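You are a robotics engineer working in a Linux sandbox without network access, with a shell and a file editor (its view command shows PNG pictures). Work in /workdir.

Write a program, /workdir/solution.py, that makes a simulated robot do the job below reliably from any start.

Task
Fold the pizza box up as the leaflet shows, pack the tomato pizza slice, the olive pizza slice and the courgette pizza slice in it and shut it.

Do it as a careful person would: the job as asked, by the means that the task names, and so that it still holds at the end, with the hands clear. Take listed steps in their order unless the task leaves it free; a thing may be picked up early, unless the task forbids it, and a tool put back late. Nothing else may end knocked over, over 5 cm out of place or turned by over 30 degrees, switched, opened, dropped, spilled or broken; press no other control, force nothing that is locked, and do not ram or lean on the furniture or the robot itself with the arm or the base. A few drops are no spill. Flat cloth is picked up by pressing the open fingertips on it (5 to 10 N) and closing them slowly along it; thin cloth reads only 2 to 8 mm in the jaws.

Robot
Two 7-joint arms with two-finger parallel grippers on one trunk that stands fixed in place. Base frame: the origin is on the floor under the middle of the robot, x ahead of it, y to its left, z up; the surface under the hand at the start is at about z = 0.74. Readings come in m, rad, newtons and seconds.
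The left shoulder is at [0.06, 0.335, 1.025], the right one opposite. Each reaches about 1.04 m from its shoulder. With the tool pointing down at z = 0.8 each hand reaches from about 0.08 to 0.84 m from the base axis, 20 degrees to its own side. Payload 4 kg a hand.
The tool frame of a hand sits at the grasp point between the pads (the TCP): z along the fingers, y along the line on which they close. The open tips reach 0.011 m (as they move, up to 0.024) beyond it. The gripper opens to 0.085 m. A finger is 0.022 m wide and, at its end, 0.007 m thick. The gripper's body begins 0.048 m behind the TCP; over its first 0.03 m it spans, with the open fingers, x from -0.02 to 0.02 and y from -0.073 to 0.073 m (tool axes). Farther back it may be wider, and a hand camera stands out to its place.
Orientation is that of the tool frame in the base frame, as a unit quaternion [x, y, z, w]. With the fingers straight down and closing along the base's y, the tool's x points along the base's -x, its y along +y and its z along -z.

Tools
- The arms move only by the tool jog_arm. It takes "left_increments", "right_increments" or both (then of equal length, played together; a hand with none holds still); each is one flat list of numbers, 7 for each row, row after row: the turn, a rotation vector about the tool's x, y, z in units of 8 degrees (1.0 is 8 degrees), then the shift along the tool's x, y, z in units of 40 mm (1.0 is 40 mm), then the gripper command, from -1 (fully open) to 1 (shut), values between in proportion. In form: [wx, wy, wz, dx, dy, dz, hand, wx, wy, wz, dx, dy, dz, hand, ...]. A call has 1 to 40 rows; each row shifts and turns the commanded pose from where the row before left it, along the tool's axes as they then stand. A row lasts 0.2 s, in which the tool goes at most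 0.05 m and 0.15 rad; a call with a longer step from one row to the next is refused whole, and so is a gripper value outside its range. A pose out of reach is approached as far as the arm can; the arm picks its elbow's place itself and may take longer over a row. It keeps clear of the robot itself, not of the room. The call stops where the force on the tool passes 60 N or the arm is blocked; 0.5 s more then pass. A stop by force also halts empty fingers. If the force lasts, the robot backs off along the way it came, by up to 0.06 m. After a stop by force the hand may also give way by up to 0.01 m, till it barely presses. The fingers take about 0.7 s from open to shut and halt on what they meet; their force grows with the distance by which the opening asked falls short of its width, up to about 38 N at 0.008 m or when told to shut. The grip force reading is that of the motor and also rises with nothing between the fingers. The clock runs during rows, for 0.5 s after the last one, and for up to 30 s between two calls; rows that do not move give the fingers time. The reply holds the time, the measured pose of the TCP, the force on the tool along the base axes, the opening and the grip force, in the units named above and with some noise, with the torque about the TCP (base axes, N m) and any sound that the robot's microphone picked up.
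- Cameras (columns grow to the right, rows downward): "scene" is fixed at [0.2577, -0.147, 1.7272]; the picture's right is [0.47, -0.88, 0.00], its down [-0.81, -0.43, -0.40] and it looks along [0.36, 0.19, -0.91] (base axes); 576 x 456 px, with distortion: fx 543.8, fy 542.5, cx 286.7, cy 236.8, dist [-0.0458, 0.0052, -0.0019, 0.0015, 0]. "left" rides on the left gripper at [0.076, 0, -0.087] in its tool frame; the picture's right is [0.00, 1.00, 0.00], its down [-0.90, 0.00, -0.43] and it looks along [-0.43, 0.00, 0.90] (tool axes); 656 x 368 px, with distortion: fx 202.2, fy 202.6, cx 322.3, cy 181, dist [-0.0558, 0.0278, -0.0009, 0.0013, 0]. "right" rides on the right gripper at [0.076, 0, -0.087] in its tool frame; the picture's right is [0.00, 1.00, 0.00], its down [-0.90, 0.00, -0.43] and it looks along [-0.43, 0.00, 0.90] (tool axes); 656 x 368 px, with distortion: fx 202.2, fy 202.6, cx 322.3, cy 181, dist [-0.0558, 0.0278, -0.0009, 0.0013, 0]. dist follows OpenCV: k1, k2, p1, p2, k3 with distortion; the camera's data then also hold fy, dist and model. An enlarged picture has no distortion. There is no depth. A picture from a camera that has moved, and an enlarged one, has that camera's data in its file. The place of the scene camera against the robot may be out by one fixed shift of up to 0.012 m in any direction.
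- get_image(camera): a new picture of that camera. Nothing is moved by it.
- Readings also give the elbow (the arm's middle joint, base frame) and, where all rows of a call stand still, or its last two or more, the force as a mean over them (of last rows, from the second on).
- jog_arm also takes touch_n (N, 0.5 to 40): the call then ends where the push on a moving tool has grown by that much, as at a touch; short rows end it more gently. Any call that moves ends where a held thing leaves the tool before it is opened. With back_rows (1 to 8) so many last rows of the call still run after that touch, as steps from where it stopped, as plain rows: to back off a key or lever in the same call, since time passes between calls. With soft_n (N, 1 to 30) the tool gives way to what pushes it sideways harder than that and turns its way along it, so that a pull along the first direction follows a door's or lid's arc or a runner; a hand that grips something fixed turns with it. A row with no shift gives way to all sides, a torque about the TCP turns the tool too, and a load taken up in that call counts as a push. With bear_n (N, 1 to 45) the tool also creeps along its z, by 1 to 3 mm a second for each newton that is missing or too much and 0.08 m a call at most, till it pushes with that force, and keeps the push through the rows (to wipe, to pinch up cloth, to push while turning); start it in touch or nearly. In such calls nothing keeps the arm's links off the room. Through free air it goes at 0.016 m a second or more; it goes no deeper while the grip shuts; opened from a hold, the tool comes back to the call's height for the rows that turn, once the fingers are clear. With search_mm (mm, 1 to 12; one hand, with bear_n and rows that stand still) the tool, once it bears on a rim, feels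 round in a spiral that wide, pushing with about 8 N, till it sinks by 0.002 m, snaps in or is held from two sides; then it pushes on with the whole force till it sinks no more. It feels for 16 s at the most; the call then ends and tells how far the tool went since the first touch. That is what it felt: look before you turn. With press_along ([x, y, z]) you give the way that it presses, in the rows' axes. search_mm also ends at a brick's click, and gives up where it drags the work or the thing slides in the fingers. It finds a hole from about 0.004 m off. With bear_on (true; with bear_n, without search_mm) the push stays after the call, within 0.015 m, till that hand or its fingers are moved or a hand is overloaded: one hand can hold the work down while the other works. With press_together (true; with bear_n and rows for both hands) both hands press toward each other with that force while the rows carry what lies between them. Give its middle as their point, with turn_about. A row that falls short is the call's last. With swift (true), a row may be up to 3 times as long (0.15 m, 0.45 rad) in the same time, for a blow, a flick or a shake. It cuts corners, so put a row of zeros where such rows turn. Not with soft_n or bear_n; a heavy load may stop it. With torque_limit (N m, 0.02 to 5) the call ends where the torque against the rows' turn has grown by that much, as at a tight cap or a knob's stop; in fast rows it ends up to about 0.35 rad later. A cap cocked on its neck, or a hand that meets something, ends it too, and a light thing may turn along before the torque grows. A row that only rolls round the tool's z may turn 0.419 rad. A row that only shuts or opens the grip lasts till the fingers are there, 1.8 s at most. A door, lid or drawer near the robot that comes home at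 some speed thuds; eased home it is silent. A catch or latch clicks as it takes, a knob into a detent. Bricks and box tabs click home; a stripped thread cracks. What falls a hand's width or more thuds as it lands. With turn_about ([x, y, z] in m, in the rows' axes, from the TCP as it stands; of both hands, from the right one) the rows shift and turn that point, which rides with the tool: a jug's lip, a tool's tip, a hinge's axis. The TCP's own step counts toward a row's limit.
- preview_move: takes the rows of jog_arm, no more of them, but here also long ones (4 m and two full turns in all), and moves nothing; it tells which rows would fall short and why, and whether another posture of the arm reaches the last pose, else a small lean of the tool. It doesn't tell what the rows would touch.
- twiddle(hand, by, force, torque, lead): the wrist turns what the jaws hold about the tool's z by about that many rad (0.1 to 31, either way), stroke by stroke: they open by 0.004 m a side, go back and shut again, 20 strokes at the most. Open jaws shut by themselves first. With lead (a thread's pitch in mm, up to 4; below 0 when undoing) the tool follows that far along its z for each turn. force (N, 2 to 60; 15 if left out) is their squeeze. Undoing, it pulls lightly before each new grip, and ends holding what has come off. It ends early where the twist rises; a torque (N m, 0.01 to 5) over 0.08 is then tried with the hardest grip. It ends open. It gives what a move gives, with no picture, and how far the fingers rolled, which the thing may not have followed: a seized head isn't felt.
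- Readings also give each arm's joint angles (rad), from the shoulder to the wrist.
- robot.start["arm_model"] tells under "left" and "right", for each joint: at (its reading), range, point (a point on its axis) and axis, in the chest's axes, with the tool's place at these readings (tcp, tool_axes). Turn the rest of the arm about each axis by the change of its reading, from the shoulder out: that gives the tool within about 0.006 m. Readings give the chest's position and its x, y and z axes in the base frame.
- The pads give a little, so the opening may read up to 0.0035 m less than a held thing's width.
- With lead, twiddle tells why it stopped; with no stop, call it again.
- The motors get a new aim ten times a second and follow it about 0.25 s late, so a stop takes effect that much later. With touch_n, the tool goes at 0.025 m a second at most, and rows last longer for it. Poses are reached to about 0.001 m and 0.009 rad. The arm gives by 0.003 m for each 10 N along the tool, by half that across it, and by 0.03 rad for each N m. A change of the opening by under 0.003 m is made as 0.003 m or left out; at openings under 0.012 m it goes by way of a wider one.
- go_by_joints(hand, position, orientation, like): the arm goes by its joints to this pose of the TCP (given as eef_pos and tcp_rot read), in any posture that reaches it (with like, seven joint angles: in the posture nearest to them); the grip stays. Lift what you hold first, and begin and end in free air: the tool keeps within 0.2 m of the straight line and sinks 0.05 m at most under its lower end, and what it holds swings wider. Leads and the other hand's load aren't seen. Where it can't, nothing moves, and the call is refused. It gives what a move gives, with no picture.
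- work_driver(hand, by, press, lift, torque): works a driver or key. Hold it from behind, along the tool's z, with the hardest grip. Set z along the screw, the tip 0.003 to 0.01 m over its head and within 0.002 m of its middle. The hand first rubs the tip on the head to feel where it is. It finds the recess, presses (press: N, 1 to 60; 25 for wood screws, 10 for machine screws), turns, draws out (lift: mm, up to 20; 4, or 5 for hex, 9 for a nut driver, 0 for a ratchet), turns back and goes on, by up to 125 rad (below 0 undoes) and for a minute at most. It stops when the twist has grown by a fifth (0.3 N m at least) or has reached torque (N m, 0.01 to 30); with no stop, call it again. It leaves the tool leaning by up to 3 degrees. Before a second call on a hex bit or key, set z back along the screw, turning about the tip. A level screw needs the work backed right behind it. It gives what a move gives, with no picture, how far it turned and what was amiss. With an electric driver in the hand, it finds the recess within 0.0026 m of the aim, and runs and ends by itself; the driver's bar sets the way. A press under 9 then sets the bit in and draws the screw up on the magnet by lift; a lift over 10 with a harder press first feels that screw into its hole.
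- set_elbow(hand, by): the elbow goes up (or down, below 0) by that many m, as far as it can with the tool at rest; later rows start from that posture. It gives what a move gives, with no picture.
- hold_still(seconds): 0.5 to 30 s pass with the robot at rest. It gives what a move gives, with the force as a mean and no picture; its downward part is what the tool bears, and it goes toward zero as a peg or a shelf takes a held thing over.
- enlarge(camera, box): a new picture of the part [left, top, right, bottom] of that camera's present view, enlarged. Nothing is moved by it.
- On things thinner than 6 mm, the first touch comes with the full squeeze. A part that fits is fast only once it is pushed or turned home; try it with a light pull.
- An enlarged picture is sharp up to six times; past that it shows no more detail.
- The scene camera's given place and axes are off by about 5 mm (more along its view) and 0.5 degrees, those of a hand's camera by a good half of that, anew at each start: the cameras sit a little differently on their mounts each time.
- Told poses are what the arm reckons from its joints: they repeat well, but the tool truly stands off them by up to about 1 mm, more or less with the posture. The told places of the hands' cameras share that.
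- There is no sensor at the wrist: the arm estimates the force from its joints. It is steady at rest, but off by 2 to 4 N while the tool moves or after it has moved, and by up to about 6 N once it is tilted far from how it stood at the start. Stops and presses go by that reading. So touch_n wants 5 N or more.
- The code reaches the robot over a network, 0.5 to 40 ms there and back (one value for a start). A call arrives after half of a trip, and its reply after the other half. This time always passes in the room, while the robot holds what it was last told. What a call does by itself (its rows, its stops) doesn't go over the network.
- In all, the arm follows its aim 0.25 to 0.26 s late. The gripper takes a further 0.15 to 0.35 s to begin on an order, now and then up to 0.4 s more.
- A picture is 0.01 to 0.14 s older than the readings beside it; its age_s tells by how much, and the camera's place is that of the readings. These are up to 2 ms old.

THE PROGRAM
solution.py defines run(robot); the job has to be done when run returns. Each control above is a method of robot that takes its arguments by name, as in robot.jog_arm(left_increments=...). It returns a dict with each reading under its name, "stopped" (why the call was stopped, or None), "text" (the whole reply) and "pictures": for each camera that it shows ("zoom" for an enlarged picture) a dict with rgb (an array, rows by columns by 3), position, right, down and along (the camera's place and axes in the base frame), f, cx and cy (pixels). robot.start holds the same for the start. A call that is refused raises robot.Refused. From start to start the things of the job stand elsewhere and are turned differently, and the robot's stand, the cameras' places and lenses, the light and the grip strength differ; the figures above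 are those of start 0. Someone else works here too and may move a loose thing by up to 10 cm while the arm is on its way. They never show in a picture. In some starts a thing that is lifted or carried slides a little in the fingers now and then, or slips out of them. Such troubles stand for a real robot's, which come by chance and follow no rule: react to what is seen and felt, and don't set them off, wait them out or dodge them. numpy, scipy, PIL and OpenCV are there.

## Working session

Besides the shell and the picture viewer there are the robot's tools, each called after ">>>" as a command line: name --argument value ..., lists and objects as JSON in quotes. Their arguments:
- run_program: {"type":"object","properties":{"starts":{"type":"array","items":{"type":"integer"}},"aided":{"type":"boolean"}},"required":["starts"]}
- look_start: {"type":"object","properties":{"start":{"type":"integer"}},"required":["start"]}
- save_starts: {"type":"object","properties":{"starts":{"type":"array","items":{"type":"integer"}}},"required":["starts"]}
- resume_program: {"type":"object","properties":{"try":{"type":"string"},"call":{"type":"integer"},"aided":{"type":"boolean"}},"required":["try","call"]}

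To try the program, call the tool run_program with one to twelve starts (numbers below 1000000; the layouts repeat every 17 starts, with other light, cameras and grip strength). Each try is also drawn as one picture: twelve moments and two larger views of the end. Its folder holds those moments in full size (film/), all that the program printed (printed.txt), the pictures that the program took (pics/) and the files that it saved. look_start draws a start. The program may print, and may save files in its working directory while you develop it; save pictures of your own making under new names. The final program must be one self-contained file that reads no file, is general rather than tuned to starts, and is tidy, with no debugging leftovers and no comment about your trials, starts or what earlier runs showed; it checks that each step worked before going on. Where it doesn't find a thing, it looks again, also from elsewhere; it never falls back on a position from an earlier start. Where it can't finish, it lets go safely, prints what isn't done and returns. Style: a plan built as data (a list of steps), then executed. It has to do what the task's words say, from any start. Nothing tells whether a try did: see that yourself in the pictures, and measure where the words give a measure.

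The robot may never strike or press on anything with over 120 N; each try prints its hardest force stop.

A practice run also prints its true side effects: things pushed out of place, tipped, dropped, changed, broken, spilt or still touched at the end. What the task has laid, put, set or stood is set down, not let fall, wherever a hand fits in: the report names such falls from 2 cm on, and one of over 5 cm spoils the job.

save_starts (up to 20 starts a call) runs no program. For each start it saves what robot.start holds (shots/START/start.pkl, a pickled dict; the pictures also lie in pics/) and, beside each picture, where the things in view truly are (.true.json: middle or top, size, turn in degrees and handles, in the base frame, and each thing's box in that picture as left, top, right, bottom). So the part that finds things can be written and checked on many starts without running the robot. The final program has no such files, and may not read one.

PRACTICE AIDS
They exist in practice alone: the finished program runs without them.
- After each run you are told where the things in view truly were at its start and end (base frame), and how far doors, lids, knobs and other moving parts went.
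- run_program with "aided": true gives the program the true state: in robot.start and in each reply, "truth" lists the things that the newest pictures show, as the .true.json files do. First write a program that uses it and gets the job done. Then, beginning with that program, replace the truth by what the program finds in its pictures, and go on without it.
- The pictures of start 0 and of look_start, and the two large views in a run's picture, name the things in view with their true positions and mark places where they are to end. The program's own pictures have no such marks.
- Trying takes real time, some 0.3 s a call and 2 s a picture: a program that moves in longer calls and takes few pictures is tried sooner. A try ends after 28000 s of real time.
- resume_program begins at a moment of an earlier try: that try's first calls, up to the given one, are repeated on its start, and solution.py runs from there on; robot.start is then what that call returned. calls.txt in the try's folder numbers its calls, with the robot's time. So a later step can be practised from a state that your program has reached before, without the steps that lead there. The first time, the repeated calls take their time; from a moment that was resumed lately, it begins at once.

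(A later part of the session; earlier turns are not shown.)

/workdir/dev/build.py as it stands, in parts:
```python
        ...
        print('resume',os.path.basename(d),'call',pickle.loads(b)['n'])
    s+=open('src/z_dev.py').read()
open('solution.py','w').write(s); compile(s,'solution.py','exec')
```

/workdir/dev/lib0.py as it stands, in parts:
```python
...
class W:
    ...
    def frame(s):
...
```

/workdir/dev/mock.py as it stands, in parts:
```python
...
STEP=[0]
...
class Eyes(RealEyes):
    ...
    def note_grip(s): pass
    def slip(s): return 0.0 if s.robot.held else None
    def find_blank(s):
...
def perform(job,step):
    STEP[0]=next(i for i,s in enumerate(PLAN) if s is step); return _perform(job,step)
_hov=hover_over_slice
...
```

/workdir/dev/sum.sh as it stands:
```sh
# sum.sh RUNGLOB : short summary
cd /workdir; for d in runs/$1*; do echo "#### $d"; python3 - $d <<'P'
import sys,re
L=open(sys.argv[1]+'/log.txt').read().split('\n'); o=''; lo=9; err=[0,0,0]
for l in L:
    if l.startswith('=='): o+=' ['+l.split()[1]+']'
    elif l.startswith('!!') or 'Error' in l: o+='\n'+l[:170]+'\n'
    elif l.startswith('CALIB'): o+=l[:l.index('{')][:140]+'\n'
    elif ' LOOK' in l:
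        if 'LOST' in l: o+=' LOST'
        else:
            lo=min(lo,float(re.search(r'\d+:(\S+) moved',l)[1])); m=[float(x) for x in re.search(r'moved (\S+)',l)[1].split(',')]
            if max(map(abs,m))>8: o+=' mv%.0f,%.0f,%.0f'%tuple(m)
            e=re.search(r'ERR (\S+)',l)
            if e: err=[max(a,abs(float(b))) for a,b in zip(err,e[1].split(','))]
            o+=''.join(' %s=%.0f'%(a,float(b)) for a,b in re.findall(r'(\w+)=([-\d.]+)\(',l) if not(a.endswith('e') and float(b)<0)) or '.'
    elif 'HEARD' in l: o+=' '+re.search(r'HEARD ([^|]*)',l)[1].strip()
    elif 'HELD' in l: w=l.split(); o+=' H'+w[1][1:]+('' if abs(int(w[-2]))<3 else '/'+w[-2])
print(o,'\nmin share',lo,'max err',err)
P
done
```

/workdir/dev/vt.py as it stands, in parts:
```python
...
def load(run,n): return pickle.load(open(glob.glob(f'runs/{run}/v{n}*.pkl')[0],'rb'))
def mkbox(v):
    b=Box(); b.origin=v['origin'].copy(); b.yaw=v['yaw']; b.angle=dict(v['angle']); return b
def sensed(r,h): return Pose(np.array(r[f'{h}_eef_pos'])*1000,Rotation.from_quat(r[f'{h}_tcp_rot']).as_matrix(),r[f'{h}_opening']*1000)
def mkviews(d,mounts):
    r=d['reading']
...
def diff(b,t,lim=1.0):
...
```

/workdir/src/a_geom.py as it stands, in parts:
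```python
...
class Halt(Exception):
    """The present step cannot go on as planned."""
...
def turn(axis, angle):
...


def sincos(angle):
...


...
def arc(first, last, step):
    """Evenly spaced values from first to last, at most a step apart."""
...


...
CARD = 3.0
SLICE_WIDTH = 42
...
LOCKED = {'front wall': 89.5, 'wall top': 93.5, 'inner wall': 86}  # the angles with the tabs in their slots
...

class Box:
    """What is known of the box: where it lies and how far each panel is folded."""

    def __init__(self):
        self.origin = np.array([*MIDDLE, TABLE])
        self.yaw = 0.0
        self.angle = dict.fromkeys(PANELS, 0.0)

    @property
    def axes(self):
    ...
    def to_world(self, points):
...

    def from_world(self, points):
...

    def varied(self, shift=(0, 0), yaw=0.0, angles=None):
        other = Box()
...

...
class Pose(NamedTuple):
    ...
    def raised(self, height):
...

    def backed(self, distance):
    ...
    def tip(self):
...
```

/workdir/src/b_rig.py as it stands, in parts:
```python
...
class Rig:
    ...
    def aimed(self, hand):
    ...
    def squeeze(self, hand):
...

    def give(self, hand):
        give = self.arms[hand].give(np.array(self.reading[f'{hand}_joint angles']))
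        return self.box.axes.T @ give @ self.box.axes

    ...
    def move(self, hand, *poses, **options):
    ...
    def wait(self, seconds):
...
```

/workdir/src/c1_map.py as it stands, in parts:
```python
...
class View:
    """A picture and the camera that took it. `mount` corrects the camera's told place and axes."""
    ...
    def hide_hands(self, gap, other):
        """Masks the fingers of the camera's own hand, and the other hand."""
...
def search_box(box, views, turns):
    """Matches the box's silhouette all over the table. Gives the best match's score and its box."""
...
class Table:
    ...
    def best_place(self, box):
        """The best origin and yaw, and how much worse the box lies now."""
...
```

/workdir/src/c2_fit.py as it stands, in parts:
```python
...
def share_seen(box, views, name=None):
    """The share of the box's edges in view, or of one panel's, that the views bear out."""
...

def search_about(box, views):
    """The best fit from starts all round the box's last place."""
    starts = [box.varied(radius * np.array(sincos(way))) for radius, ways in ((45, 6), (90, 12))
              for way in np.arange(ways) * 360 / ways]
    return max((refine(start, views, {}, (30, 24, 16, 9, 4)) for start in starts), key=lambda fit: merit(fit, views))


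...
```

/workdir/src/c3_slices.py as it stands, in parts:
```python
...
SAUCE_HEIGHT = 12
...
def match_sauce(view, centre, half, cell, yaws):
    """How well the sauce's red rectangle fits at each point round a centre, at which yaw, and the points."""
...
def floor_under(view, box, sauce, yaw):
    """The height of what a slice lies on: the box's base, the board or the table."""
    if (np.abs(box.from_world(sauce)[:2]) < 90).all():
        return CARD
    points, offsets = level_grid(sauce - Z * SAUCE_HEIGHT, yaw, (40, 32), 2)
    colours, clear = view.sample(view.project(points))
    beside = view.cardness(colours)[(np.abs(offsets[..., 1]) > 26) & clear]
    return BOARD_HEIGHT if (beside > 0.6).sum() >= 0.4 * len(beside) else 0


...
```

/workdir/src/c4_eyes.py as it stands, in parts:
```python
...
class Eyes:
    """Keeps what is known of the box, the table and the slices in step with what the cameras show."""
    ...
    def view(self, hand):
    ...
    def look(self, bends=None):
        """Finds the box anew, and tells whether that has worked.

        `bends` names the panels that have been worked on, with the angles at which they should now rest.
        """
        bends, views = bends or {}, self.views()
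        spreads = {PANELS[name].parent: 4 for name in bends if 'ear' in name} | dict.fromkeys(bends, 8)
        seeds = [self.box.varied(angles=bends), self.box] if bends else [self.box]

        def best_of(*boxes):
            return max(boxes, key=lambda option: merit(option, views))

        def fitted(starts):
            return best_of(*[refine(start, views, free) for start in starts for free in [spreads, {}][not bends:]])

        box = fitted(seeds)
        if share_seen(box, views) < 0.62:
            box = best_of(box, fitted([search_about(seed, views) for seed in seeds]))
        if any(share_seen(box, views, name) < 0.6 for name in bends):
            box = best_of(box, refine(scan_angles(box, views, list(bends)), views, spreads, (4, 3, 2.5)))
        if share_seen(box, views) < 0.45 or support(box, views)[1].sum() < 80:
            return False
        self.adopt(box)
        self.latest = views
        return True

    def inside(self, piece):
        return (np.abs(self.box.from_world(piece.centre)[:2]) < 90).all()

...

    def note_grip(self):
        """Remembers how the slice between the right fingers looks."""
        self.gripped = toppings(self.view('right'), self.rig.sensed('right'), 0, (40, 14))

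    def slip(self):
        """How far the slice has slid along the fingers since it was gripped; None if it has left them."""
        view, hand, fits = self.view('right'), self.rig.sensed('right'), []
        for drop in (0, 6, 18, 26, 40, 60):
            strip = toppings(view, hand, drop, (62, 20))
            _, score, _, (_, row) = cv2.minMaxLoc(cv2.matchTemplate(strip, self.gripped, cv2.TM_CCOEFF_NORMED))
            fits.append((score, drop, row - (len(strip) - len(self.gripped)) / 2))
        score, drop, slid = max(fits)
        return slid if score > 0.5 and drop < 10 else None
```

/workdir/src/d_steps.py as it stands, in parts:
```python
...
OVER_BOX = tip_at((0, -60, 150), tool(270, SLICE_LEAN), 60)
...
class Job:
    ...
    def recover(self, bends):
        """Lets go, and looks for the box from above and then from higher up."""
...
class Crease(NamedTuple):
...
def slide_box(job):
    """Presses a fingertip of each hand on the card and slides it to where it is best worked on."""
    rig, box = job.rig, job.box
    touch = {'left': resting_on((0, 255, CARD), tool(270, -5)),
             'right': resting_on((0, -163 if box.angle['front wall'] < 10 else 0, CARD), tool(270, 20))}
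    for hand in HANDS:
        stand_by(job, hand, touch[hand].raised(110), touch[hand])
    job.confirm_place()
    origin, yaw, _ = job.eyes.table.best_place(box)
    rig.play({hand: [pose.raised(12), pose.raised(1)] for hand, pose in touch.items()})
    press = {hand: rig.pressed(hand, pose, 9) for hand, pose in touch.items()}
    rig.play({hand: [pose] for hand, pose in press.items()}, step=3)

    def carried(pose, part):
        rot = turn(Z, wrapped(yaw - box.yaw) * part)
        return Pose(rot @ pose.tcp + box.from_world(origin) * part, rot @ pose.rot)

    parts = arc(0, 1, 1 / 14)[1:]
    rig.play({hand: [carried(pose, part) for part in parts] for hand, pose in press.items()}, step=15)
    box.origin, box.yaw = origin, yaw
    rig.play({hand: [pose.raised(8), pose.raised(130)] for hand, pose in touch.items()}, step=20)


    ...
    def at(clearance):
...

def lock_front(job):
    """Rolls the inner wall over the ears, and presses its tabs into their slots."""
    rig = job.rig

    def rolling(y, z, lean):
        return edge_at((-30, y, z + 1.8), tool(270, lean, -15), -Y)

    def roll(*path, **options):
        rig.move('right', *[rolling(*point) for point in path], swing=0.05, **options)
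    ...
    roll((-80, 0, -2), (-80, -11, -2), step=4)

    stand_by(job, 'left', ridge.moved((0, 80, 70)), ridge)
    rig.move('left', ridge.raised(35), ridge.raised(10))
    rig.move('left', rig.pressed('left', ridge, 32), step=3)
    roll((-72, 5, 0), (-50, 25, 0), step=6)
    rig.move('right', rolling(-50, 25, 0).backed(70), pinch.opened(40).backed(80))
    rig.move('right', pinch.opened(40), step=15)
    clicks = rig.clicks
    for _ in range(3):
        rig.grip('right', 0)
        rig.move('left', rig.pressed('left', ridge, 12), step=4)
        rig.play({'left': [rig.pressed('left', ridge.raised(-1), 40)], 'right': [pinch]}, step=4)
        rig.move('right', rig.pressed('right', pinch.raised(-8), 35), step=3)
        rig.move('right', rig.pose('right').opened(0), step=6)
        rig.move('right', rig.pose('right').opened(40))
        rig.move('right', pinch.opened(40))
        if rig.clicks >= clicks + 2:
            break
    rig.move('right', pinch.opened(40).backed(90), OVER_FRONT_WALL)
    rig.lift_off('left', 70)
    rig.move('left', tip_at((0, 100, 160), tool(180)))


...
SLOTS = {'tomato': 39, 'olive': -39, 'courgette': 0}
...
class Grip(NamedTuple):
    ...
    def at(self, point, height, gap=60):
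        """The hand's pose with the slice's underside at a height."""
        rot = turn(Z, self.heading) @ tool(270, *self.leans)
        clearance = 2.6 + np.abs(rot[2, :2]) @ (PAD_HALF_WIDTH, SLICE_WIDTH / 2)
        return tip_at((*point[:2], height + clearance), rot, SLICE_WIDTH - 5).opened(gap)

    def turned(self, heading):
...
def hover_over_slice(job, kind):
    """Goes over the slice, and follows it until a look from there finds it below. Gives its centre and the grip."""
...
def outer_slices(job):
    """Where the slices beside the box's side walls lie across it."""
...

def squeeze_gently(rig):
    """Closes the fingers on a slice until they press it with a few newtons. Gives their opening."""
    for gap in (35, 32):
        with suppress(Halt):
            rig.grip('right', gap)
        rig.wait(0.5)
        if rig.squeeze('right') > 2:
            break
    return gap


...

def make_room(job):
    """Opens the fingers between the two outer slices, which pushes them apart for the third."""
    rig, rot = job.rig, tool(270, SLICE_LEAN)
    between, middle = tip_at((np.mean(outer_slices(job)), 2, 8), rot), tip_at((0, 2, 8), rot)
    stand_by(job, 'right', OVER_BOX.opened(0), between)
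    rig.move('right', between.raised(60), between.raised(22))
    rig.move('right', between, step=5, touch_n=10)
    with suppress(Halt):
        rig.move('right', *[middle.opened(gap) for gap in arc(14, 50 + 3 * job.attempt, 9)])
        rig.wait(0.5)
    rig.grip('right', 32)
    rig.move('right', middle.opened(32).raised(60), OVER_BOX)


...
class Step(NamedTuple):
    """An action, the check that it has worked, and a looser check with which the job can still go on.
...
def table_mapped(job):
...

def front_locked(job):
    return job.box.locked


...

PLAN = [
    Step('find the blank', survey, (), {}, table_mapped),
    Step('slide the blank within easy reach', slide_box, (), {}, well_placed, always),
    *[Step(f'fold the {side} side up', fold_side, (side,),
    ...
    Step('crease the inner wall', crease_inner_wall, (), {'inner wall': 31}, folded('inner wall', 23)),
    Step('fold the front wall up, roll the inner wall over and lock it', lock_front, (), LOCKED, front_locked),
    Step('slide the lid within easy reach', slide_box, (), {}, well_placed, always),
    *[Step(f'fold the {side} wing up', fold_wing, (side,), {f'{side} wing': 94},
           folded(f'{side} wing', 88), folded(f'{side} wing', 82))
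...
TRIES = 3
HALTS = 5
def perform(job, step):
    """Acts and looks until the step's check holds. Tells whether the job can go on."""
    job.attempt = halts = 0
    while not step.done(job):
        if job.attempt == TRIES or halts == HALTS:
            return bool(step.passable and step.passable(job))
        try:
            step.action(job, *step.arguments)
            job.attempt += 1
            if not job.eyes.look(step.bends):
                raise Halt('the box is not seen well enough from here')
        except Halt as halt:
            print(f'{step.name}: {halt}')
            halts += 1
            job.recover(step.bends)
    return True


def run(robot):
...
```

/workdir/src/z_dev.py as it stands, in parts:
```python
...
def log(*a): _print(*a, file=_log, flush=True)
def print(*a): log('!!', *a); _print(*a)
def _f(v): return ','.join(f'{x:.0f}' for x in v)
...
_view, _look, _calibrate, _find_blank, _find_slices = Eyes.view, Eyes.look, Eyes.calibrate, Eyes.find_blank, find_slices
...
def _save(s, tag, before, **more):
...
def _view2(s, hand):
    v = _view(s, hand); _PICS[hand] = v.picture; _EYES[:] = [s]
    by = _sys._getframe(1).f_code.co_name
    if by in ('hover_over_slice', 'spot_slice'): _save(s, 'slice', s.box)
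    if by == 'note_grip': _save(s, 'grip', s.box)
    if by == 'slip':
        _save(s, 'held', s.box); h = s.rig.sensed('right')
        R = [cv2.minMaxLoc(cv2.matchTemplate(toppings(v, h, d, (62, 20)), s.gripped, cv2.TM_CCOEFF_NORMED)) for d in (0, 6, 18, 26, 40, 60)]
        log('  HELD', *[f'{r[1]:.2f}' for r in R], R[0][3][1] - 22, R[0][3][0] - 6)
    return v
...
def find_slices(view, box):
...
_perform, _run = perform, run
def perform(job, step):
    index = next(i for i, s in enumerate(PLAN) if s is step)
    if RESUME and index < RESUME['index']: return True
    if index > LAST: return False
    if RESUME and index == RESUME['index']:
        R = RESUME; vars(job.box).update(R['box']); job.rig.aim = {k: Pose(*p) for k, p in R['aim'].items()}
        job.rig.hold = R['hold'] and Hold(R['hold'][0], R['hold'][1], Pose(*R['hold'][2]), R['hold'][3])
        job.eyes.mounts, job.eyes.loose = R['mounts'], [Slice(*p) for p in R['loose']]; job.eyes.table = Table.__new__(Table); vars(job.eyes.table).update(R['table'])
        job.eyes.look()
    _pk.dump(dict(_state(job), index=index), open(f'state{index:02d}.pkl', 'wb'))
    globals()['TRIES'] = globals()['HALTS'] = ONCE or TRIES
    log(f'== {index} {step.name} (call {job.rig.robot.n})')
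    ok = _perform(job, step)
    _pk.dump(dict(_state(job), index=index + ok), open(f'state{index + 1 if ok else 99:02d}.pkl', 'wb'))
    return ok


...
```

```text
truly, at the start (base frame, m): pizza box middle [0.557, 0.192, 0.741], turned -17.0 degrees; tomato pizza slice middle [0.415, -0.247, 0.762], turned -28.0 degrees; pizza box inside top [0.557, 0.193, 0.743], turned -17.0 degrees; olive pizza slice middle [0.455, -0.18, 0.762], turned -34.0 degrees; courgette pizza slice middle [0.495, -0.113, 0.762], turned -34.0 degrees; pizza board middle [0.455, -0.18, 0.746], turned -31.0 degrees; pizza box left side middle [0.444, 0.225, 0.741], turned to 0.0 degrees (shut 90.0, open 0.0); pizza box left front ear middle [0.414, 0.122, 0.741], turned to -0.0 degrees (shut 90.0, open 0.0); pizza box left back ear middle [0.475, 0.327, 0.741], turned to 0.0 degrees (shut 90.0, open 0.0); pizza box front wall middle [0.526, 0.089, 0.741], turned to -0.0 degrees (shut 90.0, open 0.0); pizza box wall top middle [0.518, 0.061, 0.741], turned to -0.0 degrees (shut 90.0, open 0.0); pizza box inner wall middle [0.51, 0.034, 0.741], turned to -0.0 degrees (shut 90.0, open 0.0); pizza box back wall middle [0.587, 0.295, 0.741], turned to -0.0 degrees (shut 90.0, open 0.0); pizza box left lid wing middle [0.515, 0.426, 0.741], turned to 0.0 degrees (shut 90.0, open 0.0); pizza box right side middle [0.669, 0.158, 0.741], turned to 0.0 degrees (shut 90.0, open 0.0); pizza box right front ear middle [0.638, 0.055, 0.741], turned to -0.0 degrees (shut 90.0, open 0.0)
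truly, at the end (base frame, m): pizza box middle [0.557, 0.192, 0.741], turned -17.0 degrees; tomato pizza slice middle [0.414, -0.247, 0.762], turned -28.0 degrees; pizza box inside top [0.557, 0.193, 0.743], turned -17.0 degrees; olive pizza slice middle [0.454, -0.18, 0.762], turned -34.0 degrees; courgette pizza slice middle [0.495, -0.113, 0.762], turned -34.0 degrees; pizza board middle [0.455, -0.18, 0.746], turned -31.0 degrees; pizza box inner wall middle [0.51, 0.034, 0.741], turned to -0.0 degrees (shut 90.0, open 0.0); pizza box wall top middle [0.518, 0.061, 0.741], turned to -0.0 degrees (shut 90.0, open 0.0); pizza box front wall middle [0.526, 0.089, 0.741], turned to -0.0 degrees (shut 90.0, open 0.0); pizza box right front ear middle [0.638, 0.055, 0.741], turned to -0.0 degrees (shut 90.0, open 0.0); pizza box left front ear middle [0.414, 0.122, 0.741], turned to -0.0 degrees (shut 90.0, open 0.0); pizza box left side middle [0.444, 0.225, 0.741], turned to 0.0 degrees (shut 90.0, open 0.0); pizza box right side middle [0.669, 0.158, 0.741], turned to 0.0 degrees (shut 90.0, open 0.0); pizza box left back ear middle [0.475, 0.327, 0.741], turned to 0.0 degrees (shut 90.0, open 0.0); pizza box back wall middle [0.587, 0.295, 0.741], turned to -0.0 degrees (shut 90.0, open 0.0); box leaflet middle [0.826, 0.122, 0.873], turned -96.0 degrees
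truly, parts that move: pizza box left side turns from 90 (shut) to 0 (open) degrees: 0 at the start, 0 to 0 on the way, 0 at the end; pizza box left front ear turns from 90 (shut) to 0 (open) degrees: -0 at the start, -0 to -0 on the way, -0 at the end; pizza box left back ear turns from 90 (shut) to 0 (open) degrees: 0 at the start, 0 to 0 on the way, 0 at the end; pizza box front wall turns from 90 (shut) to 0 (open) degrees: -0 at the start, -0 to -0 on the way, -0 at the end; pizza box wall top turns from 90 (shut) to 0 (open) degrees: -0 at the start, -0 to -0 on the way, -0 at the end; pizza box inner wall turns from 90 (shut) to 0 (open) degrees: -0 at the start, -0 to -0 on the way, -0 at the end; pizza box back wall turns from 90 (shut) to 0 (open) degrees: -0 at the start, -0 to -0 on the way, -0 at the end; pizza box left lid wing turns from 90 (shut) to 0 (open) degrees: 0 at the start, 0 to 0 on the way, 0 at the end
tom 60 39: base 39.7/1.1 kick#2 39.1/0.0!(2.0) after 39.1/1.1 carry ..... slid -1,-1,0,0.
oli 60 38: base None kick#0 38.7/2.3!(2.1) after 38.4/1.9 carry ..... slid -0,-0,1,0.
cou 60 38.5: base 38.7/1.9 kick#1 38.7/1.6!(2.1) after 38.7/1.9 carry ..... slid 1,0,0,0.

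start 11: the program ran to its end; ended at 98 s after 72 calls; force stops 0; side effects: none; picture: runs/062_start11/film.png
truly, at the start (base frame, m): pizza box middle [0.589, 0.226, 0.741], turned 0.0 degrees; tomato pizza slice middle [0.524, -0.095, 0.762], turned -154.0 degrees; pizza box inside top [0.589, 0.227, 0.743], turned 0.0 degrees; olive pizza slice middle [0.555, -0.167, 0.762], turned -160.0 degrees; courgette pizza slice middle [0.585, -0.239, 0.762], turned -160.0 degrees; pizza board middle [0.555, -0.167, 0.746], turned -157.0 degrees; pizza box back wall middle [0.589, 0.333, 0.741], turned to -0.0 degrees (shut 90.0, open 0.0); pizza box left back ear middle [0.472, 0.332, 0.741], turned to 0.0 degrees (shut 90.0, open 0.0); pizza box left side middle [0.472, 0.225, 0.741], turned to 0.0 degrees (shut 90.0, open 0.0); pizza box lid middle [0.588, 0.435, 0.741], turned to 0.0 degrees (shut 90.0, open 0.0); pizza box left lid wing middle [0.482, 0.438, 0.741], turned to 0.0 degrees (shut 90.0, open 0.0); pizza box right back ear middle [0.706, 0.333, 0.741], turned to 0.0 degrees (shut 90.0, open 0.0); pizza box right side middle [0.706, 0.226, 0.741], turned to 0.0 degrees (shut 90.0, open 0.0); pizza box right lid wing middle [0.695, 0.439, 0.741], turned to 0.0 degrees (shut 90.0, open 0.0); pizza box front wall middle [0.59, 0.118, 0.741], turned to -0.0 degrees (shut 90.0, open 0.0); pizza box left front ear middle [0.473, 0.118, 0.741], turned to -0.0 degrees (shut 90.0, open 0.0)
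truly, at the end (base frame, m): pizza box middle [0.589, 0.226, 0.741], turned 0.0 degrees; tomato pizza slice middle [0.525, -0.095, 0.762], turned -154.0 degrees; pizza box inside top [0.589, 0.227, 0.743], turned 0.0 degrees; olive pizza slice middle [0.555, -0.167, 0.762], turned -160.0 degrees; courgette pizza slice middle [0.585, -0.239, 0.762], turned -160.0 degrees; pizza board middle [0.555, -0.167, 0.746], turned -157.0 degrees; pizza box back wall middle [0.589, 0.333, 0.741], turned to -0.0 degrees (shut 90.0, open 0.0); pizza box left back ear middle [0.472, 0.332, 0.741], turned to 0.0 degrees (shut 90.0, open 0.0); pizza box left side middle [0.472, 0.225, 0.741], turned to 0.0 degrees (shut 90.0, open 0.0); pizza box lid middle [0.588, 0.435, 0.741], turned to 0.0 degrees (shut 90.0, open 0.0); pizza box left lid wing middle [0.482, 0.438, 0.741], turned to 0.0 degrees (shut 90.0, open 0.0); pizza box right back ear middle [0.706, 0.333, 0.741], turned to 0.0 degrees (shut 90.0, open 0.0); pizza box right side middle [0.706, 0.226, 0.741], turned to 0.0 degrees (shut 90.0, open 0.0); pizza box right lid wing middle [0.695, 0.439, 0.741], turned to 0.0 degrees (shut 90.0, open 0.0); pizza box front wall middle [0.59, 0.118, 0.741], turned to -0.0 degrees (shut 90.0, open 0.0); pizza box left front ear middle [0.473, 0.118, 0.741], turned to -0.0 degrees (shut 90.0, open 0.0)
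truly, parts that move: pizza box back wall turns from 90 (shut) to 0 (open) degrees: -0 at the start, -0 to -0 on the way, -0 at the end; pizza box left back ear turns from 90 (shut) to 0 (open) degrees: 0 at the start, 0 to 0 on the way, 0 at the end; pizza box left side turns from 90 (shut) to 0 (open) degrees: 0 at the start, 0 to 0 on the way, 0 at the end; pizza box lid turns from 90 (shut) to 0 (open) degrees: 0 at the start, 0 to 0 on the way, 0 at the end; pizza box left lid wing turns from 90 (shut) to 0 (open) degrees: 0 at the start, 0 to 0 on the way, 0 at the end; pizza box right back ear turns from 90 (shut) to 0 (open) degrees: 0 at the start, 0 to 0 on the way, 0 at the end; pizza box right side turns from 90 (shut) to 0 (open) degrees: 0 at the start, 0 to 0 on the way, 0 at the end; pizza box right lid wing turns from 90 (shut) to 0 (open) degrees: 0 at the start, 0 to 0 on the way, 0 at the end
tom 60 38: base 38.9/1.2 kick#6 40.9/4.7!(2.1) after 38.3/2.0 carry ..... slid -0,0,-0,0.
oli 60 38.5: base 38.9/1.3 kick#1 35.7/13.8!(2.5) after 39.1/1.0 carry ..... slid -0,0,-1,0.
cou 60 39: base None kick#0 39.7/0.1(2.0) after 39.1/1.1 carry ..... slid 0,1,0,0.

start 13: the program ran to its end; ended at 145 s after 111 calls; force stops 0; side effects: pizza tomato broken; picture: runs/062_start13/film.png
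truly, at the start (base frame, m): pizza box middle [0.511, 0.175, 0.741], turned 13.0 degrees; tomato pizza slice middle [0.655, -0.15, 0.762], turned 139.0 degrees; pizza box inside top [0.511, 0.177, 0.743], turned 13.0 degrees; olive pizza slice middle [0.601, -0.207, 0.762], turned 133.0 degrees; courgette pizza slice middle [0.547, -0.263, 0.762], turned 133.0 degrees; pizza box back wall middle [0.487, 0.28, 0.741], turned to -0.0 degrees (shut 90.0, open 0.0); pizza board middle [0.601, -0.207, 0.746], turned 136.0 degrees; pizza box left back ear middle [0.373, 0.253, 0.741], turned to 0.0 degrees (shut 90.0, open 0.0); pizza box left side middle [0.397, 0.149, 0.741], turned to 0.0 degrees (shut 90.0, open 0.0); pizza box right back ear middle [0.601, 0.306, 0.741], turned to 0.0 degrees (shut 90.0, open 0.0); pizza box right side middle [0.625, 0.202, 0.741], turned to 0.0 degrees (shut 90.0, open 0.0); pizza box lid middle [0.463, 0.379, 0.741], turned to 0.0 degrees (shut 90.0, open 0.0); pizza box front wall middle [0.535, 0.071, 0.741], turned to -0.0 degrees (shut 90.0, open 0.0); pizza box left lid wing middle [0.359, 0.358, 0.741], turned to 0.0 degrees (shut 90.0, open 0.0); pizza box right lid wing middle [0.567, 0.407, 0.741], turned to 0.0 degrees (shut 90.0, open 0.0); pizza box wall top middle [0.542, 0.043, 0.741], turned to -0.0 degrees (shut 90.0, open 0.0)
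truly, at the end (base frame, m): pizza box middle [0.511, 0.175, 0.741], turned 13.0 degrees; tomato pizza slice middle [0.655, -0.172, 0.761], turned 127.0 degrees; pizza box inside top [0.511, 0.177, 0.743], turned 13.0 degrees; olive pizza slice middle [0.6, -0.207, 0.762], turned 133.0 degrees; courgette pizza slice middle [0.547, -0.263, 0.762], turned 133.0 degrees; pizza board middle [0.601, -0.207, 0.746], turned 136.0 degrees; pizza box back wall middle [0.487, 0.28, 0.741], turned to -0.0 degrees (shut 90.0, open 0.0); pizza box left back ear middle [0.373, 0.253, 0.741], turned to 0.0 degrees (shut 90.0, open 0.0); pizza box left side middle [0.397, 0.149, 0.741], turned to 0.0 degrees (shut 90.0, open 0.0); pizza box right back ear middle [0.601, 0.306, 0.741], turned to 0.0 degrees (shut 90.0, open 0.0); pizza box right side middle [0.625, 0.202, 0.741], turned to 0.0 degrees (shut 90.0, open 0.0); pizza box inner wall middle [0.549, 0.015, 0.741], turned to -0.0 degrees (shut 90.0, open 0.0); pizza box lid middle [0.463, 0.379, 0.741], turned to 0.0 degrees (shut 90.0, open 0.0); pizza box front wall middle [0.535, 0.071, 0.741], turned to -0.0 degrees (shut 90.0, open 0.0); pizza box left lid wing middle [0.359, 0.358, 0.741], turned to 0.0 degrees (shut 90.0, open 0.0); pizza box right lid wing middle [0.567, 0.407, 0.741], turned to 0.0 degrees (shut 90.0, open 0.0)
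truly, parts that move: pizza box back wall turns from 90 (shut) to 0 (open) degrees: -0 at the start, -0 to -0 on the way, -0 at the end; pizza box left back ear turns from 90 (shut) to 0 (open) degrees: 0 at the start, 0 to 0 on the way, 0 at the end; pizza box left side turns from 90 (shut) to 0 (open) degrees: 0 at the start, 0 to 0 on the way, 0 at the end; pizza box right back ear turns from 90 (shut) to 0 (open) degrees: 0 at the start, 0 to 0 on the way, 0 at the end; pizza box right side turns from 90 (shut) to 0 (open) degrees: 0 at the start, 0 to 0 on the way, 0 at the end; pizza box lid turns from 90 (shut) to 0 (open) degrees: 0 at the start, 0 to 0 on the way, 0 at the end; pizza box front wall turns from 90 (shut) to 0 (open) degrees: -0 at the start, -0 to -0 on the way, -0 at the end; pizza box left lid wing turns from 90 (shut) to 0 (open) degrees: 0 at the start, 0 to 0 on the way, 0 at the end
tom 60 38: base None kick#0 35.6/0.0(2.1) after 38.0/1.0 carry !..... slid -20,-15,21,0!!!!!
oli 60 38.5: base 39.2/1.3 kick#19 38.8/0.0!(2.3) after 39.2/0.5 carry ..... slid 0,0,1,2.
cou 60 39: base 39.5/1.4 kick#5 40.0/0.0!(2.4) after 40.0/0.3 carry ..... slid -4,0,24,0.

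start 14: the program ran to its end; ended at 96 s after 77 calls; force stops 0; side effects: none; picture: runs/062_start14/film.png
truly, at the start (base frame, m): pizza box middle [0.599, 0.178, 0.741], turned 3.0 degrees; tomato pizza slice middle [0.504, -0.094, 0.762], turned -93.0 degrees; pizza box inside top [0.599, 0.18, 0.743], turned 3.0 degrees; olive pizza slice middle [0.582, -0.102, 0.762], turned -99.0 degrees; courgette pizza slice middle [0.659, -0.11, 0.762], turned -99.0 degrees; pizza box left side middle [0.482, 0.171, 0.741], turned to 0.0 degrees (shut 90.0, open 0.0); pizza box left back ear middle [0.475, 0.278, 0.741], turned to 0.0 degrees (shut 90.0, open 0.0); pizza box back wall middle [0.592, 0.285, 0.741], turned to -0.0 degrees (shut 90.0, open 0.0); pizza box left front ear middle [0.488, 0.064, 0.741], turned to -0.0 degrees (shut 90.0, open 0.0); pizza board middle [0.582, -0.102, 0.746], turned -96.0 degrees; pizza box left lid wing middle [0.479, 0.384, 0.741], turned to 0.0 degrees (shut 90.0, open 0.0); pizza box front wall middle [0.605, 0.071, 0.741], turned to -0.0 degrees (shut 90.0, open 0.0); pizza box lid middle [0.586, 0.387, 0.741], turned to 0.0 degrees (shut 90.0, open 0.0); pizza box wall top middle [0.607, 0.042, 0.741], turned to -0.0 degrees (shut 90.0, open 0.0); pizza box right side middle [0.716, 0.185, 0.741], turned to 0.0 degrees (shut 90.0, open 0.0); pizza box right back ear middle [0.709, 0.292, 0.741], turned to 0.0 degrees (shut 90.0, open 0.0)
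truly, at the end (base frame, m): pizza box middle [0.599, 0.178, 0.741], turned 3.0 degrees; tomato pizza slice middle [0.503, -0.093, 0.762], turned -93.0 degrees; pizza box inside top [0.599, 0.18, 0.743], turned 3.0 degrees; olive pizza slice middle [0.581, -0.101, 0.762], turned -99.0 degrees; courgette pizza slice middle [0.658, -0.109, 0.762], turned -99.0 degrees; pizza board middle [0.582, -0.102, 0.746], turned -96.0 degrees; pizza box inner wall middle [0.609, 0.014, 0.741], turned to -0.0 degrees (shut 90.0, open 0.0); pizza box wall top middle [0.607, 0.042, 0.741], turned to -0.0 degrees (shut 90.0, open 0.0); pizza box front wall middle [0.605, 0.071, 0.741], turned to -0.0 degrees (shut 90.0, open 0.0); pizza box right front ear middle [0.722, 0.078, 0.741], turned to -0.0 degrees (shut 90.0, open 0.0); pizza box left side middle [0.482, 0.171, 0.741], turned to 0.0 degrees (shut 90.0, open 0.0); pizza box left back ear middle [0.475, 0.278, 0.741], turned to 0.0 degrees (shut 90.0, open 0.0); pizza box back wall middle [0.592, 0.285, 0.741], turned to -0.0 degrees (shut 90.0, open 0.0); pizza box left front ear middle [0.488, 0.064, 0.741], turned to -0.0 degrees (shut 90.0, open 0.0); pizza box left lid wing middle [0.479, 0.384, 0.741], turned to 0.0 degrees (shut 90.0, open 0.0); pizza box lid middle [0.586, 0.387, 0.741], turned to 0.0 degrees (shut 90.0, open 0.0)
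truly, parts that move: pizza box left side turns from 90 (shut) to 0 (open) degrees: 0 at the start, 0 to 0 on the way, 0 at the end; pizza box left back ear turns from 90 (shut) to 0 (open) degrees: 0 at the start, 0 to 0 on the way, 0 at the end; pizza box back wall turns from 90 (shut) to 0 (open) degrees: -0 at the start, -0 to -0 on the way, -0 at the end; pizza box left front ear turns from 90 (shut) to 0 (open) degrees: -0 at the start, -0 to -0 on the way, -0 at the end; pizza box left lid wing turns from 90 (shut) to 0 (open) degrees: 0 at the start, 0 to 0 on the way, 0 at the end; pizza box front wall turns from 90 (shut) to 0 (open) degrees: -0 at the start, -0 to -0 on the way, -0 at the end; pizza box lid turns from 90 (shut) to 0 (open) degrees: 0 at the start, 0 to 0 on the way, 0 at the end; pizza box wall top turns from 90 (shut) to 0 (open) degrees: -0 at the start, -0 to -0 on the way, -0 at the end
tom 60 39: base 38.5/1.4 kick#4 39.5/0.1!(1.9) after 39.2/0.9 carry ..... slid 0,0,0,0.
oli 60 38: base 37.4/2.3 kick#1 39.2/0.1!(1.9) after 39.2/0.3 carry ..... slid -4,-1,24,0.
cou 60 38.5: base 38.8/1.5 kick#3 39.5/1.4!(2.1) after 39.2/1.1 carry ..... slid -1,-1,0,0.
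```

```bash
cd /workdir
cat dev/g1.py; for d in runs/060_start7 runs/060_start8; do echo "## $d"; cat $d/log.txt | cut -c1-140; done; ls -d runs/060*
```

```text
def run(robot):
    proxy = Proxy(robot); job = Job(proxy); rig = job.rig; rig.call = lambda c, **k: _call(rig, c, **k)
    rng = np.random.default_rng(int(robot.start['right_eef_pos'][0] * 1e4))
    T = dict(proxy.T); job.box.origin = np.array([550., 100, TABLE])
    def g(gap):
        t = rig.reading['clock']; st = ''
        try: rig.grip('right', gap)
        except Halt: st = '!'
        return note(t, st)
    def note(t, st):
        r = rig.reading; return f"{r['right_opening']*1000:.1f}/{r['right_finger_force']}{st}" + (f"({r['clock']-t:.1f})" if r['clock'] - t > 1.75 else '')
    def slow(gaps, dz):
        p = rig.aimed('right'); st = ''
        try: rig.move('right', *[p.opened(a).raised(dz * (i % 2)) for i, a in enumerate(gaps)], p.opened(gaps[-1]))
        except Halt: st = '!'
        return note(rig.reading['clock'], st)
    P = PROFILES
    first = int(rng.integers(len(P)))
    for i, kind in enumerate(SLOTS):
        t = T[kind + ' pizza slice']; c = job.box.from_world(np.array(t['centre']) * 1000 - 10 * Z); h = wrapped(t['yaw'] - 90, 180)
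        grip = Grip(h, (10, 0)); rig.approach('right', grip.at(c, 110), grip.at(c, 10)); rig.move('right', grip.at(c, c[2] + 28), grip.at(c, c[2]))
        name = list(P)[(first + i) % len(P)]; o = []
        for k in range(N):
            _time.sleep(rng.uniform(0, .1))
            rig.move('right', grip.at(c + np.r_[rng.uniform(-1, 1, 2), 0], c[2] + rng.uniform(-.7, .7), 47 + rng.uniform(-.5, .5)))
            s = P[name](g, slow); o.append(s)
            f = rig.squeeze('right'); g(47)
            if '!' in s or f > 8 or (f < 1.2 and name != 'D'): break
        log(kind, name, len(o), ' '.join(o[:2]), '...', ' '.join(o[-3:]))
        rig.move('right', grip.at(c, 110))
N = 25
PROFILES = dict(
    A=lambda g, slow: g(35),
    B=lambda g, slow: g(41.5) + '>' + g(38.3) + '>' + g(35),
    C=lambda g, slow: slow(np.arange(45, 34.9, -1), .3),
    E=lambda g, slow: slow(np.arange(43, 34.9, -.25), .3),
    D=lambda g, slow: g(41.5) + '>' + g(38),
)
## runs/060_start7
tomato D 1 41.5/0.8>38.5/0.0! ... 41.5/0.8>38.5/0.0!
olive A 1 35.5/0.2!(1.9) ... 35.5/0.2!(1.9)
courgette B 6 42.0/0.4>37.5/2.4>35.5/4.2 41.5/1.0>37.2/2.6>35.5/4.5 ... 42.0/0.5>38.7/1.1>35.2/5.5 42.0/0.3>37.5/2.9>36.0/4.9 41.5/0.9>38.7/
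## runs/060_start8
tomato E 2 36.0/3.6 37.0/13.7! ... 36.0/3.6 37.0/13.7!
olive D 4 41.9/1.1>37.0/3.3 41.9/0.6>37.0/3.0 ... 41.9/0.6>37.0/3.0 41.9/0.7>37.0/2.8 41.9/0.4>38.0/0.8!
courgette A 10 36.3/3.6 36.3/3.8 ... 36.3/3.6 36.3/4.0 35.6/1.1!(2.1)
runs/060_start11
runs/060_start13
runs/060_start14
runs/060_start4
runs/060_start7
runs/060_start8
```

```bash
cd /workdir; cat dev/vt.py; python3 - <<'E'
exec(open('/workdir/dev/vt.py').read())
for f in sorted(glob.glob('runs/05[89]*/v*_grip.pkl')):
    d=pickle.load(open(f,'rb')); b=Box(); vars(b).update(d['belief'])
    v=View(d['pictures']['right'],d['mounts']['right']).hide_hands(sensed(d['reading'],'right').gap,sensed(d['reading'],'left'))
    h=sensed(d['reading'],'right')
    S=find_slices(v,b)
    print(f[5:],[((s.centre-h.tip).round(0).tolist()) for s in S])
E
```

```text
import sys,glob,pickle,os,numpy as np,cv2,time
os.chdir('/workdir')
exec('\n'.join(open(f).read() for f in sorted(glob.glob('src/[a-d]*.py'))))
np.set_printoptions(precision=1,suppress=True,linewidth=220)
def files(run): return sorted(glob.glob(f'runs/{run}/v*.pkl'))
def load(run,n): return pickle.load(open(glob.glob(f'runs/{run}/v{n}*.pkl')[0],'rb'))
def mkbox(v):
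    b=Box(); b.origin=v['origin'].copy(); b.yaw=v['yaw']; b.angle=dict(v['angle']); return b
def sensed(r,h): return Pose(np.array(r[f'{h}_eef_pos'])*1000,Rotation.from_quat(r[f'{h}_tcp_rot']).as_matrix(),r[f'{h}_opening']*1000)
def mkviews(d,mounts):
    r=d['reading']
    return [View(d['pictures'][h],mounts[h]).hide_hands(sensed(r,h).gap,sensed(r,o)) for h,o in (('left','right'),('right','left')) if h in d['pictures']]
def short(n): return ''.join(w[0] for w in n.split()) if n not in ('flap','far wing') else n[:2]+n[-1]
def diff(b,t,lim=1.0):
    return f"{t.from_world(b.origin)[0]:+.1f},{t.from_world(b.origin)[1]:+.1f},{b.yaw-t.yaw:+.2f} "+' '.join(f'{short(n)}{b.angle[n]-t.angle[n]:+.1f}' for n in PANELS if abs(b.angle[n]-t.angle[n])>lim)
def show(box,view,s=1,reach=2.5):
    im=view.picture['rgb'][...,::-1].copy(); im[view.clear<.5]=im[view.clear<.5]*.6+(70,0,0)
    im=cv2.resize(im,None,fx=s,fy=s,interpolation=cv2.INTER_CUBIC); e=Edges(box,view,reach)
    for p,n,o,st,ol in zip(e.pixels,e.normals,e.offsets,e.strength,e.outline):
        q=tuple(np.int32(((p+.5)*s-.5)*16)); 
        cv2.circle(im,q,16,(0,0,255) if st<.3 else (0,255,0) if ol else (255,255,0),-1,cv2.LINE_AA,4)
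    return im
def montage(tiles,N=2,W=None):
    if W: tiles=[cv2.resize(t,(W,W*t.shape[0]//t.shape[1]),interpolation=cv2.INTER_AREA) for t in tiles]
    while len(tiles)%N: tiles.append(tiles[0]*0)
    cv2.imwrite('/tmp/a.png',np.vstack([np.hstack(tiles[i:i+N]) for i in range(0,len(tiles),N)]))
def calib(run):
    mounts={h:np.zeros(6) for h in HANDS}; ds=[pickle.load(open(f,'rb')) for f in files(run) if 'survey' in f][:2]
    t=mkbox(ds[0]['truth']); views=[v for d in ds for v in mkviews(d,mounts)]
    b=refine(t.varied((4,-5),2),views,{},mounts=list(mounts.values()))
    return mounts,b,t,views
059_start20/v264_grip.pkl [[48.0, 65.0, -5.0], [99.0, 127.0, -5.0]]
059_start20/v287_grip.pkl [[49.0, 64.0, -5.0]]
059_start20/v320_grip.pkl []
059_start22/v264_grip.pkl [[12.0, -81.0, -5.0], [18.0, -162.0, -5.0]]
059_start22/v287_grip.pkl [[12.0, -82.0, -5.0]]
059_start22/v320_grip.pkl []
059_start29/v264_grip.pkl [[-3.0, -81.0, -5.0], [-4.0, -161.0, -5.0]]
059_start29/v289_grip.pkl [[-3.0, -81.0, -4.0]]
059_start29/v322_grip.pkl []
```

```bash
cd /workdir; cp -r src /tmp/src_ctx7; python3 - <<'E'
import re
p='src/d_steps.py'; s=open(p).read()
a=s.index('def squeeze_gently(rig):'); b=s.index('def make_room(job):')
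s=s[:a]+'''def feels_slice(rig):
    """Whether the right fingers press on something. The force is slight, so several readings are averaged."""
    forces = []
    for _ in range(4):
        rig.wait(0.5)
        forces.append(rig.squeeze('right'))
    return np.mean(forces) > 0.6


def squeeze_gently(rig):
    """Closes the fingers on a slice no more than it takes to hold it, since it dents. Gives their opening."""
    for pinch in (3.5, 4, 4.7):
        with suppress(Halt):
            rig.grip('right', SLICE_WIDTH - pinch)
        rig.wait(1)
        if feels_slice(rig):
            return SLICE_WIDTH - pinch
        release(rig)
    raise Halt('no slice is felt between the fingers')


def release(rig):
    with suppress(Halt):
        rig.grip('right', SLICE_WIDTH + 2)


def carry(job, *poses, **options):
    """Moves a slice. The robot stops when it feels the light grip change; if the slice is still there, it goes on."""
    for pose in poses:
        for stops_left in range(4, -1, -1):
            try:
                job.rig.move('right', pose, **options)
                break
            except Halt:
                if not (stops_left and job.rig.felt_slip()):
                    raise
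                job.eyes.slip()


def set_down(job, pose):
    """Lowers a slice to a pose, or onto whatever it meets before."""
    with suppress(Halt):
        carry(job, pose, step=5, touch_n=8)


def pick_slice(job, kind):
    """Puts the open fingers round a slice. Gives its centre and the grip."""
    rig = job.rig
    centre, grip = hover_over_slice(job, kind)
    rig.move('right', grip.at(centre, centre[2] + 45))
    if not job.eyes.still_lies(centre, grip.heading):
        job.eyes.loose = []
        raise Halt(f'the {kind} slice has been moved')
    gap = SLICE_WIDTH + (5 if over_base(centre) else 18)
    rig.move('right', grip.at(centre, centre[2] + 28, gap))
    rig.move('right', grip.at(centre, centre[2], gap), step=5, touch_n=8)
    return centre, grip


def pack_slice(job, kind):
    """Carries a slice low over the table to the box, over the front wall, and sets it down inside."""
    rig, eyes, x = job.rig, job.eyes, SLOTS[kind] or np.mean(outer_slices(job))
    centre, grip = pick_slice(job, kind)
    square, gap = grip.turned(0), squeeze_gently(rig)
    try:
        eyes.note_grip()
        carry(job, grip.at(centre, 28 if over_base(centre) else 40, gap), step=10)
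        slid = eyes.slip()
        if not over_base(centre):
            carry(job, square.at((x, -165), 40, gap), step=20, swing=0.1)
            slid = eyes.slip()
            carry(job, square.at((x, -150 - slid), 66, gap), square.at((x, 2 - slid), 66, gap), step=25)
        carry(job, square.at((x, 2 - slid), 28, gap), step=15, swing=0.1)
        set_down(job, square.at((x, 2 - eyes.slip()), CARD + 0.5, gap))
    except Halt:
        eyes.loose = []
        if feels_slice(rig):
            put_back(job, grip.at(centre, centre[2] + 0.5, gap))
        raise
    finally:
        release(rig)
    rig.move('right', rig.aimed('right').backed(60), step=15)
    rig.move('right', OVER_BOX)


def put_back(job, pose):
    """Returns a slice that is badly held to the pose at which it was picked up."""
    rig, now = job.rig, job.rig.aimed('right')
    height = 75 if (now.tip[1] > -140) != over_base(pose.tip) else now.tip[2]
    for next_pose in (now.raised(height - now.tip[2]), pose.raised(height - pose.tip[2])):
        with suppress(Halt):
            rig.move('right', next_pose, step=15, swing=0.1)
    with suppress(Halt):
        rig.move('right', pose, step=5, touch_n=8)


'''+s[b:]
s=s.replace("clearance = 2.6 + np.abs","clearance = 1.9 + np.abs")
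s=s.replace("arc(14, 50 + 3 * job.attempt, 9)","arc(14, 46 + 3 * job.attempt, 9)")
s=s.replace("-163 if box.angle['front wall'] < 10 else 0","-163 if box.angle['near side'] < 10 else 0")
s=s.replace("""    clicks = rig.clicks
    for _ in range(3):""","""    for _ in range(3):""").replace("if rig.clicks >= clicks + 2:","if tabs_clicked(job):")
s=s.replace('''def lock_front(job):''','''def tabs_clicked(job):
    return job.rig.clicks >= 2


def lock_front(job):''')
s=s.replace('''def front_locked(job):
    return job.box.locked
''','''def front_rolled(job):
    return job.box.locked


def front_locked(job):
    return front_rolled(job) and tabs_clicked(job)
''')
s=s.replace("lock_front, (), LOCKED, front_locked),","lock_front, (), LOCKED,\n         front_locked, front_rolled),")
s=s.replace('''PLAN = [
    Step('find the blank', survey, (), {}, table_mapped),
    Step('slide the blank within easy reach', slide_box, (), {}, well_placed, always),''','''SLIDE = Step('slide the box within easy reach', slide_box, (), {}, well_placed, always)
PLAN = [
    Step('find the blank', survey, (), {}, table_mapped),
    SLIDE,''')
s=s.replace("    Step('slide the lid within easy reach', slide_box, (), {}, well_placed, always),\n","    SLIDE,\n")
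s=s.replace('''def front_rolled(job):''','''def strayed(job):
    """Whether the box has been pushed far from its place while it can still be slid back."""
    return table_mapped(job) and job.box.angle['lid'] < 5 and job.eyes.table.best_place(job.box)[2] > 60


def front_rolled(job):''')
s=s.replace('''    job.attempt = halts = 0
    while not step.done(job):
        if job.attempt == TRIES or halts == HALTS:
            return bool(step.passable and step.passable(job))
        try:
            step.action(job, *step.arguments)
            job.attempt += 1
''','''    tries = halts = 0
    while not step.done(job):
        if tries == TRIES or halts == HALTS:
            return bool(step.passable and step.passable(job))
        try:
            job.attempt = tries
            step.action(job, *step.arguments)
            tries += 1
''').replace('''            job.recover(step.bends)
''','''            job.recover(step.bends)
            if step is not SLIDE and strayed(job):
                perform(job, SLIDE)
''')
open(p,'w').write(s)

p='src/c4_eyes.py'; s=open(p).read()
s=s.replace('''        if share_seen(box, views) < 0.45 or support''','''        if share_seen(box, views) < 0.45:
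            box = best_of(box, fitted([search_about(search_box(seed, views, range(-42, 43, 6))[1], views, ())
                                       for seed in seeds]))
        if share_seen(box, views) < 0.45 or support''')
s=s.replace('''        return (np.abs(self.box.from_world(piece.centre)[:2]) < 90).all()''','''        return over_base(self.box.from_world(piece.centre))''')
s=s.replace('''    def note_grip(self):''','''    def still_lies(self, centre, heading):
        """Whether the right hand, close above, sees a slice with a centre and a heading in the box frame."""
        sauce = self.box.to_world(centre) + Z * SAUCE_HEIGHT
        scores, _, points = match_sauce(self.view('right'), sauce, 76, 2, [self.box.yaw + 90 + heading])
        best = np.unravel_index(scores.argmax(), scores.shape)
        return scores[np.linalg.norm(points - sauce, axis=2) < 6].max() > max(0.3, 0.7 * scores[best])

    def note_grip(self):''')
s=s.replace('''"""How far the slice has slid along the fingers since it was gripped; None if it has left them."""''','''"""How far the slice has slid along the fingers since it was gripped."""''')
s=s.replace('''        return slid if score > 0.5 and drop < 10 else None''','''        if score < 0.5 or drop > 10:
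            raise Halt('the slice has slipped in the fingers or out of them')
        return slid''')
open(p,'w').write(s)

p='src/c2_fit.py'; s=open(p).read()
s=s.replace('''def search_about(box, views):
    """The best fit from starts all round the box's last place."""
    starts = [box.varied(radius * np.array(sincos(way))) for radius, ways in ((45, 6), (90, 12))
''','''def search_about(box, views, rings=((45, 6), (90, 12))):
    """The best fit from starts at the box's last place and on rings round it, each a radius and a count."""
    starts = [box.varied(radius * np.array(sincos(way))) for radius, ways in ((0, 1), *rings)
''')
open(p,'w').write(s)

p='src/c3_slices.py'; s=open(p).read()
s=s.replace("    if (np.abs(box.from_world(sauce)[:2]) < 90).all():","    if over_base(box.from_world(sauce)):")
open(p,'w').write(s)
p='src/a_geom.py'; s=open(p).read()
s=s.replace('''class Box:
''','''def over_base(point):
    """Whether a point in the box frame is within the box's walls."""
    return (np.abs(point[:2]) < 90).all()


class Box:
''')
open(p,'w').write(s)
p='src/b_rig.py'; s=open(p).read()
s=s.replace('''    def give(self, hand):
        give =''','''    def felt_slip(self):
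        """Whether the last move was stopped because a held thing seemed to leave the fingers."""
        return 'left the tool' in str(self.reading['stopped'])

    def give(self, hand):
        give =''')
open(p,'w').write(s)

p='src/z_dev.py'; s=open(p).read()
s=s.replace("    index = next(i for i, s in enumerate(PLAN) if s is step)\n","    if _sys._getframe(1).f_code.co_name != 'run':\n        log('== 1 reslide'); return _perform(job, step)\n    index = _sys._getframe(1).f_locals['index']\n")
s=s.replace("    if by == 'note_grip'","""    if by == 'still_lies':
        L = _sys._getframe(1).f_locals; _save(s, 'low', s.box, centre=L['centre'], heading=L['heading'])
        sc, _, pts = match_sauce(v, L['sauce'], 76, 2, [s.box.yaw + 90 + L['heading']]); b = np.unravel_index(sc.argmax(), sc.shape)
        log('  LOW', f"{sc[np.linalg.norm(pts - L['sauce'], axis=2) < 6].max():.2f} best {sc.max():.2f} at", _f((pts[b] - L['sauce']) @ turn(Z, s.box.yaw + L['heading'])))
    if by == 'note_grip'""")
open(p,'w').write(s)
p='dev/mock.py'; s=open(p).read()
s=s.replace("def slip(s): return 0.0 if s.robot.held else None","def still_lies(s,c,h): return True\n    def slip(s):\n        assert s.robot.held; return 0.0")
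s=s.replace("STEP[0]=next(i for i,s in enumerate(PLAN) if s is step);","STEP[0]=sys._getframe(1).f_locals.get('index',STEP[0]);")
open(p,'w').write(s)
p='dev/sum.sh'; s=open(p).read()
s=s.replace("    elif 'HELD' in l","    elif l.startswith('  LOW'): o+=' L'+l.split()[1][1:]\n    elif 'HELD' in l")
open(p,'w').write(s)
E
python3 dev/mock.py 0 1 4 6 2>&1 | tail; python3 - <<'E'
exec(open('/workdir/dev/vt.py').read())
# test global search on saved looks with a far-off belief
import random
class R: pass
for f in sorted(glob.glob('runs/059_start20/v*_look.pkl'))[::3]:
    d=pickle.load(open(f,'rb')); t=mkbox(d['after']); views=mkviews(d,d['mounts'])
    e=Eyes(None,None,t.varied(170*np.array(sincos(random.uniform(0,360))),random.uniform(-20,20))); e.views=lambda:views
    t0=time.time(); ok=e.look(); print(f[-13:-9],ok,diff(e.box,t),round(time.time()-t0,1))
E
```

```text
   82 (10, 0) 0.2s   76 (10, 0) 0.3s   76 (10, 0) 0.2s0 249 calls 
   -23 (10, 0) 0.3s   -29 (10, 0) 0.3s   -30 (20, 0) 0.3s1 249 calls 
   40 (10, 0) 0.2s   34 (10, 0) 0.2s   33 (10, 0) 0.2s4 249 calls 
   -28 (10, 0) 0.3s   -34 (10, 0) 0.3s   -35 (10, 0) 0.3s6 249 calls 
v013 True +0.0,+0.0,-0.00  2.1
v029 True +0.0,-0.0,-0.00  2.2
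v043 True -0.0,+0.0,+0.00  2.3
v080 True -0.0,-0.0,+0.01  2.6
v098 True +0.0,-0.0,-0.01  2.3
v120 True +0.0,-0.0,+0.00  2.4
v162 True +0.0,-0.2,+0.01  2.6
v176 True -0.1,+0.0,-0.03  1.8
v199 True +0.0,-0.0,+0.00  2.5
v228 False -169.6,+12.3,+3.66  2.2
v243 False +168.4,+23.5,+9.41  2.5
v302 True +0.0,+0.0,-0.00  2.2
v340 False +113.2,-126.8,+1.09  2.4
```

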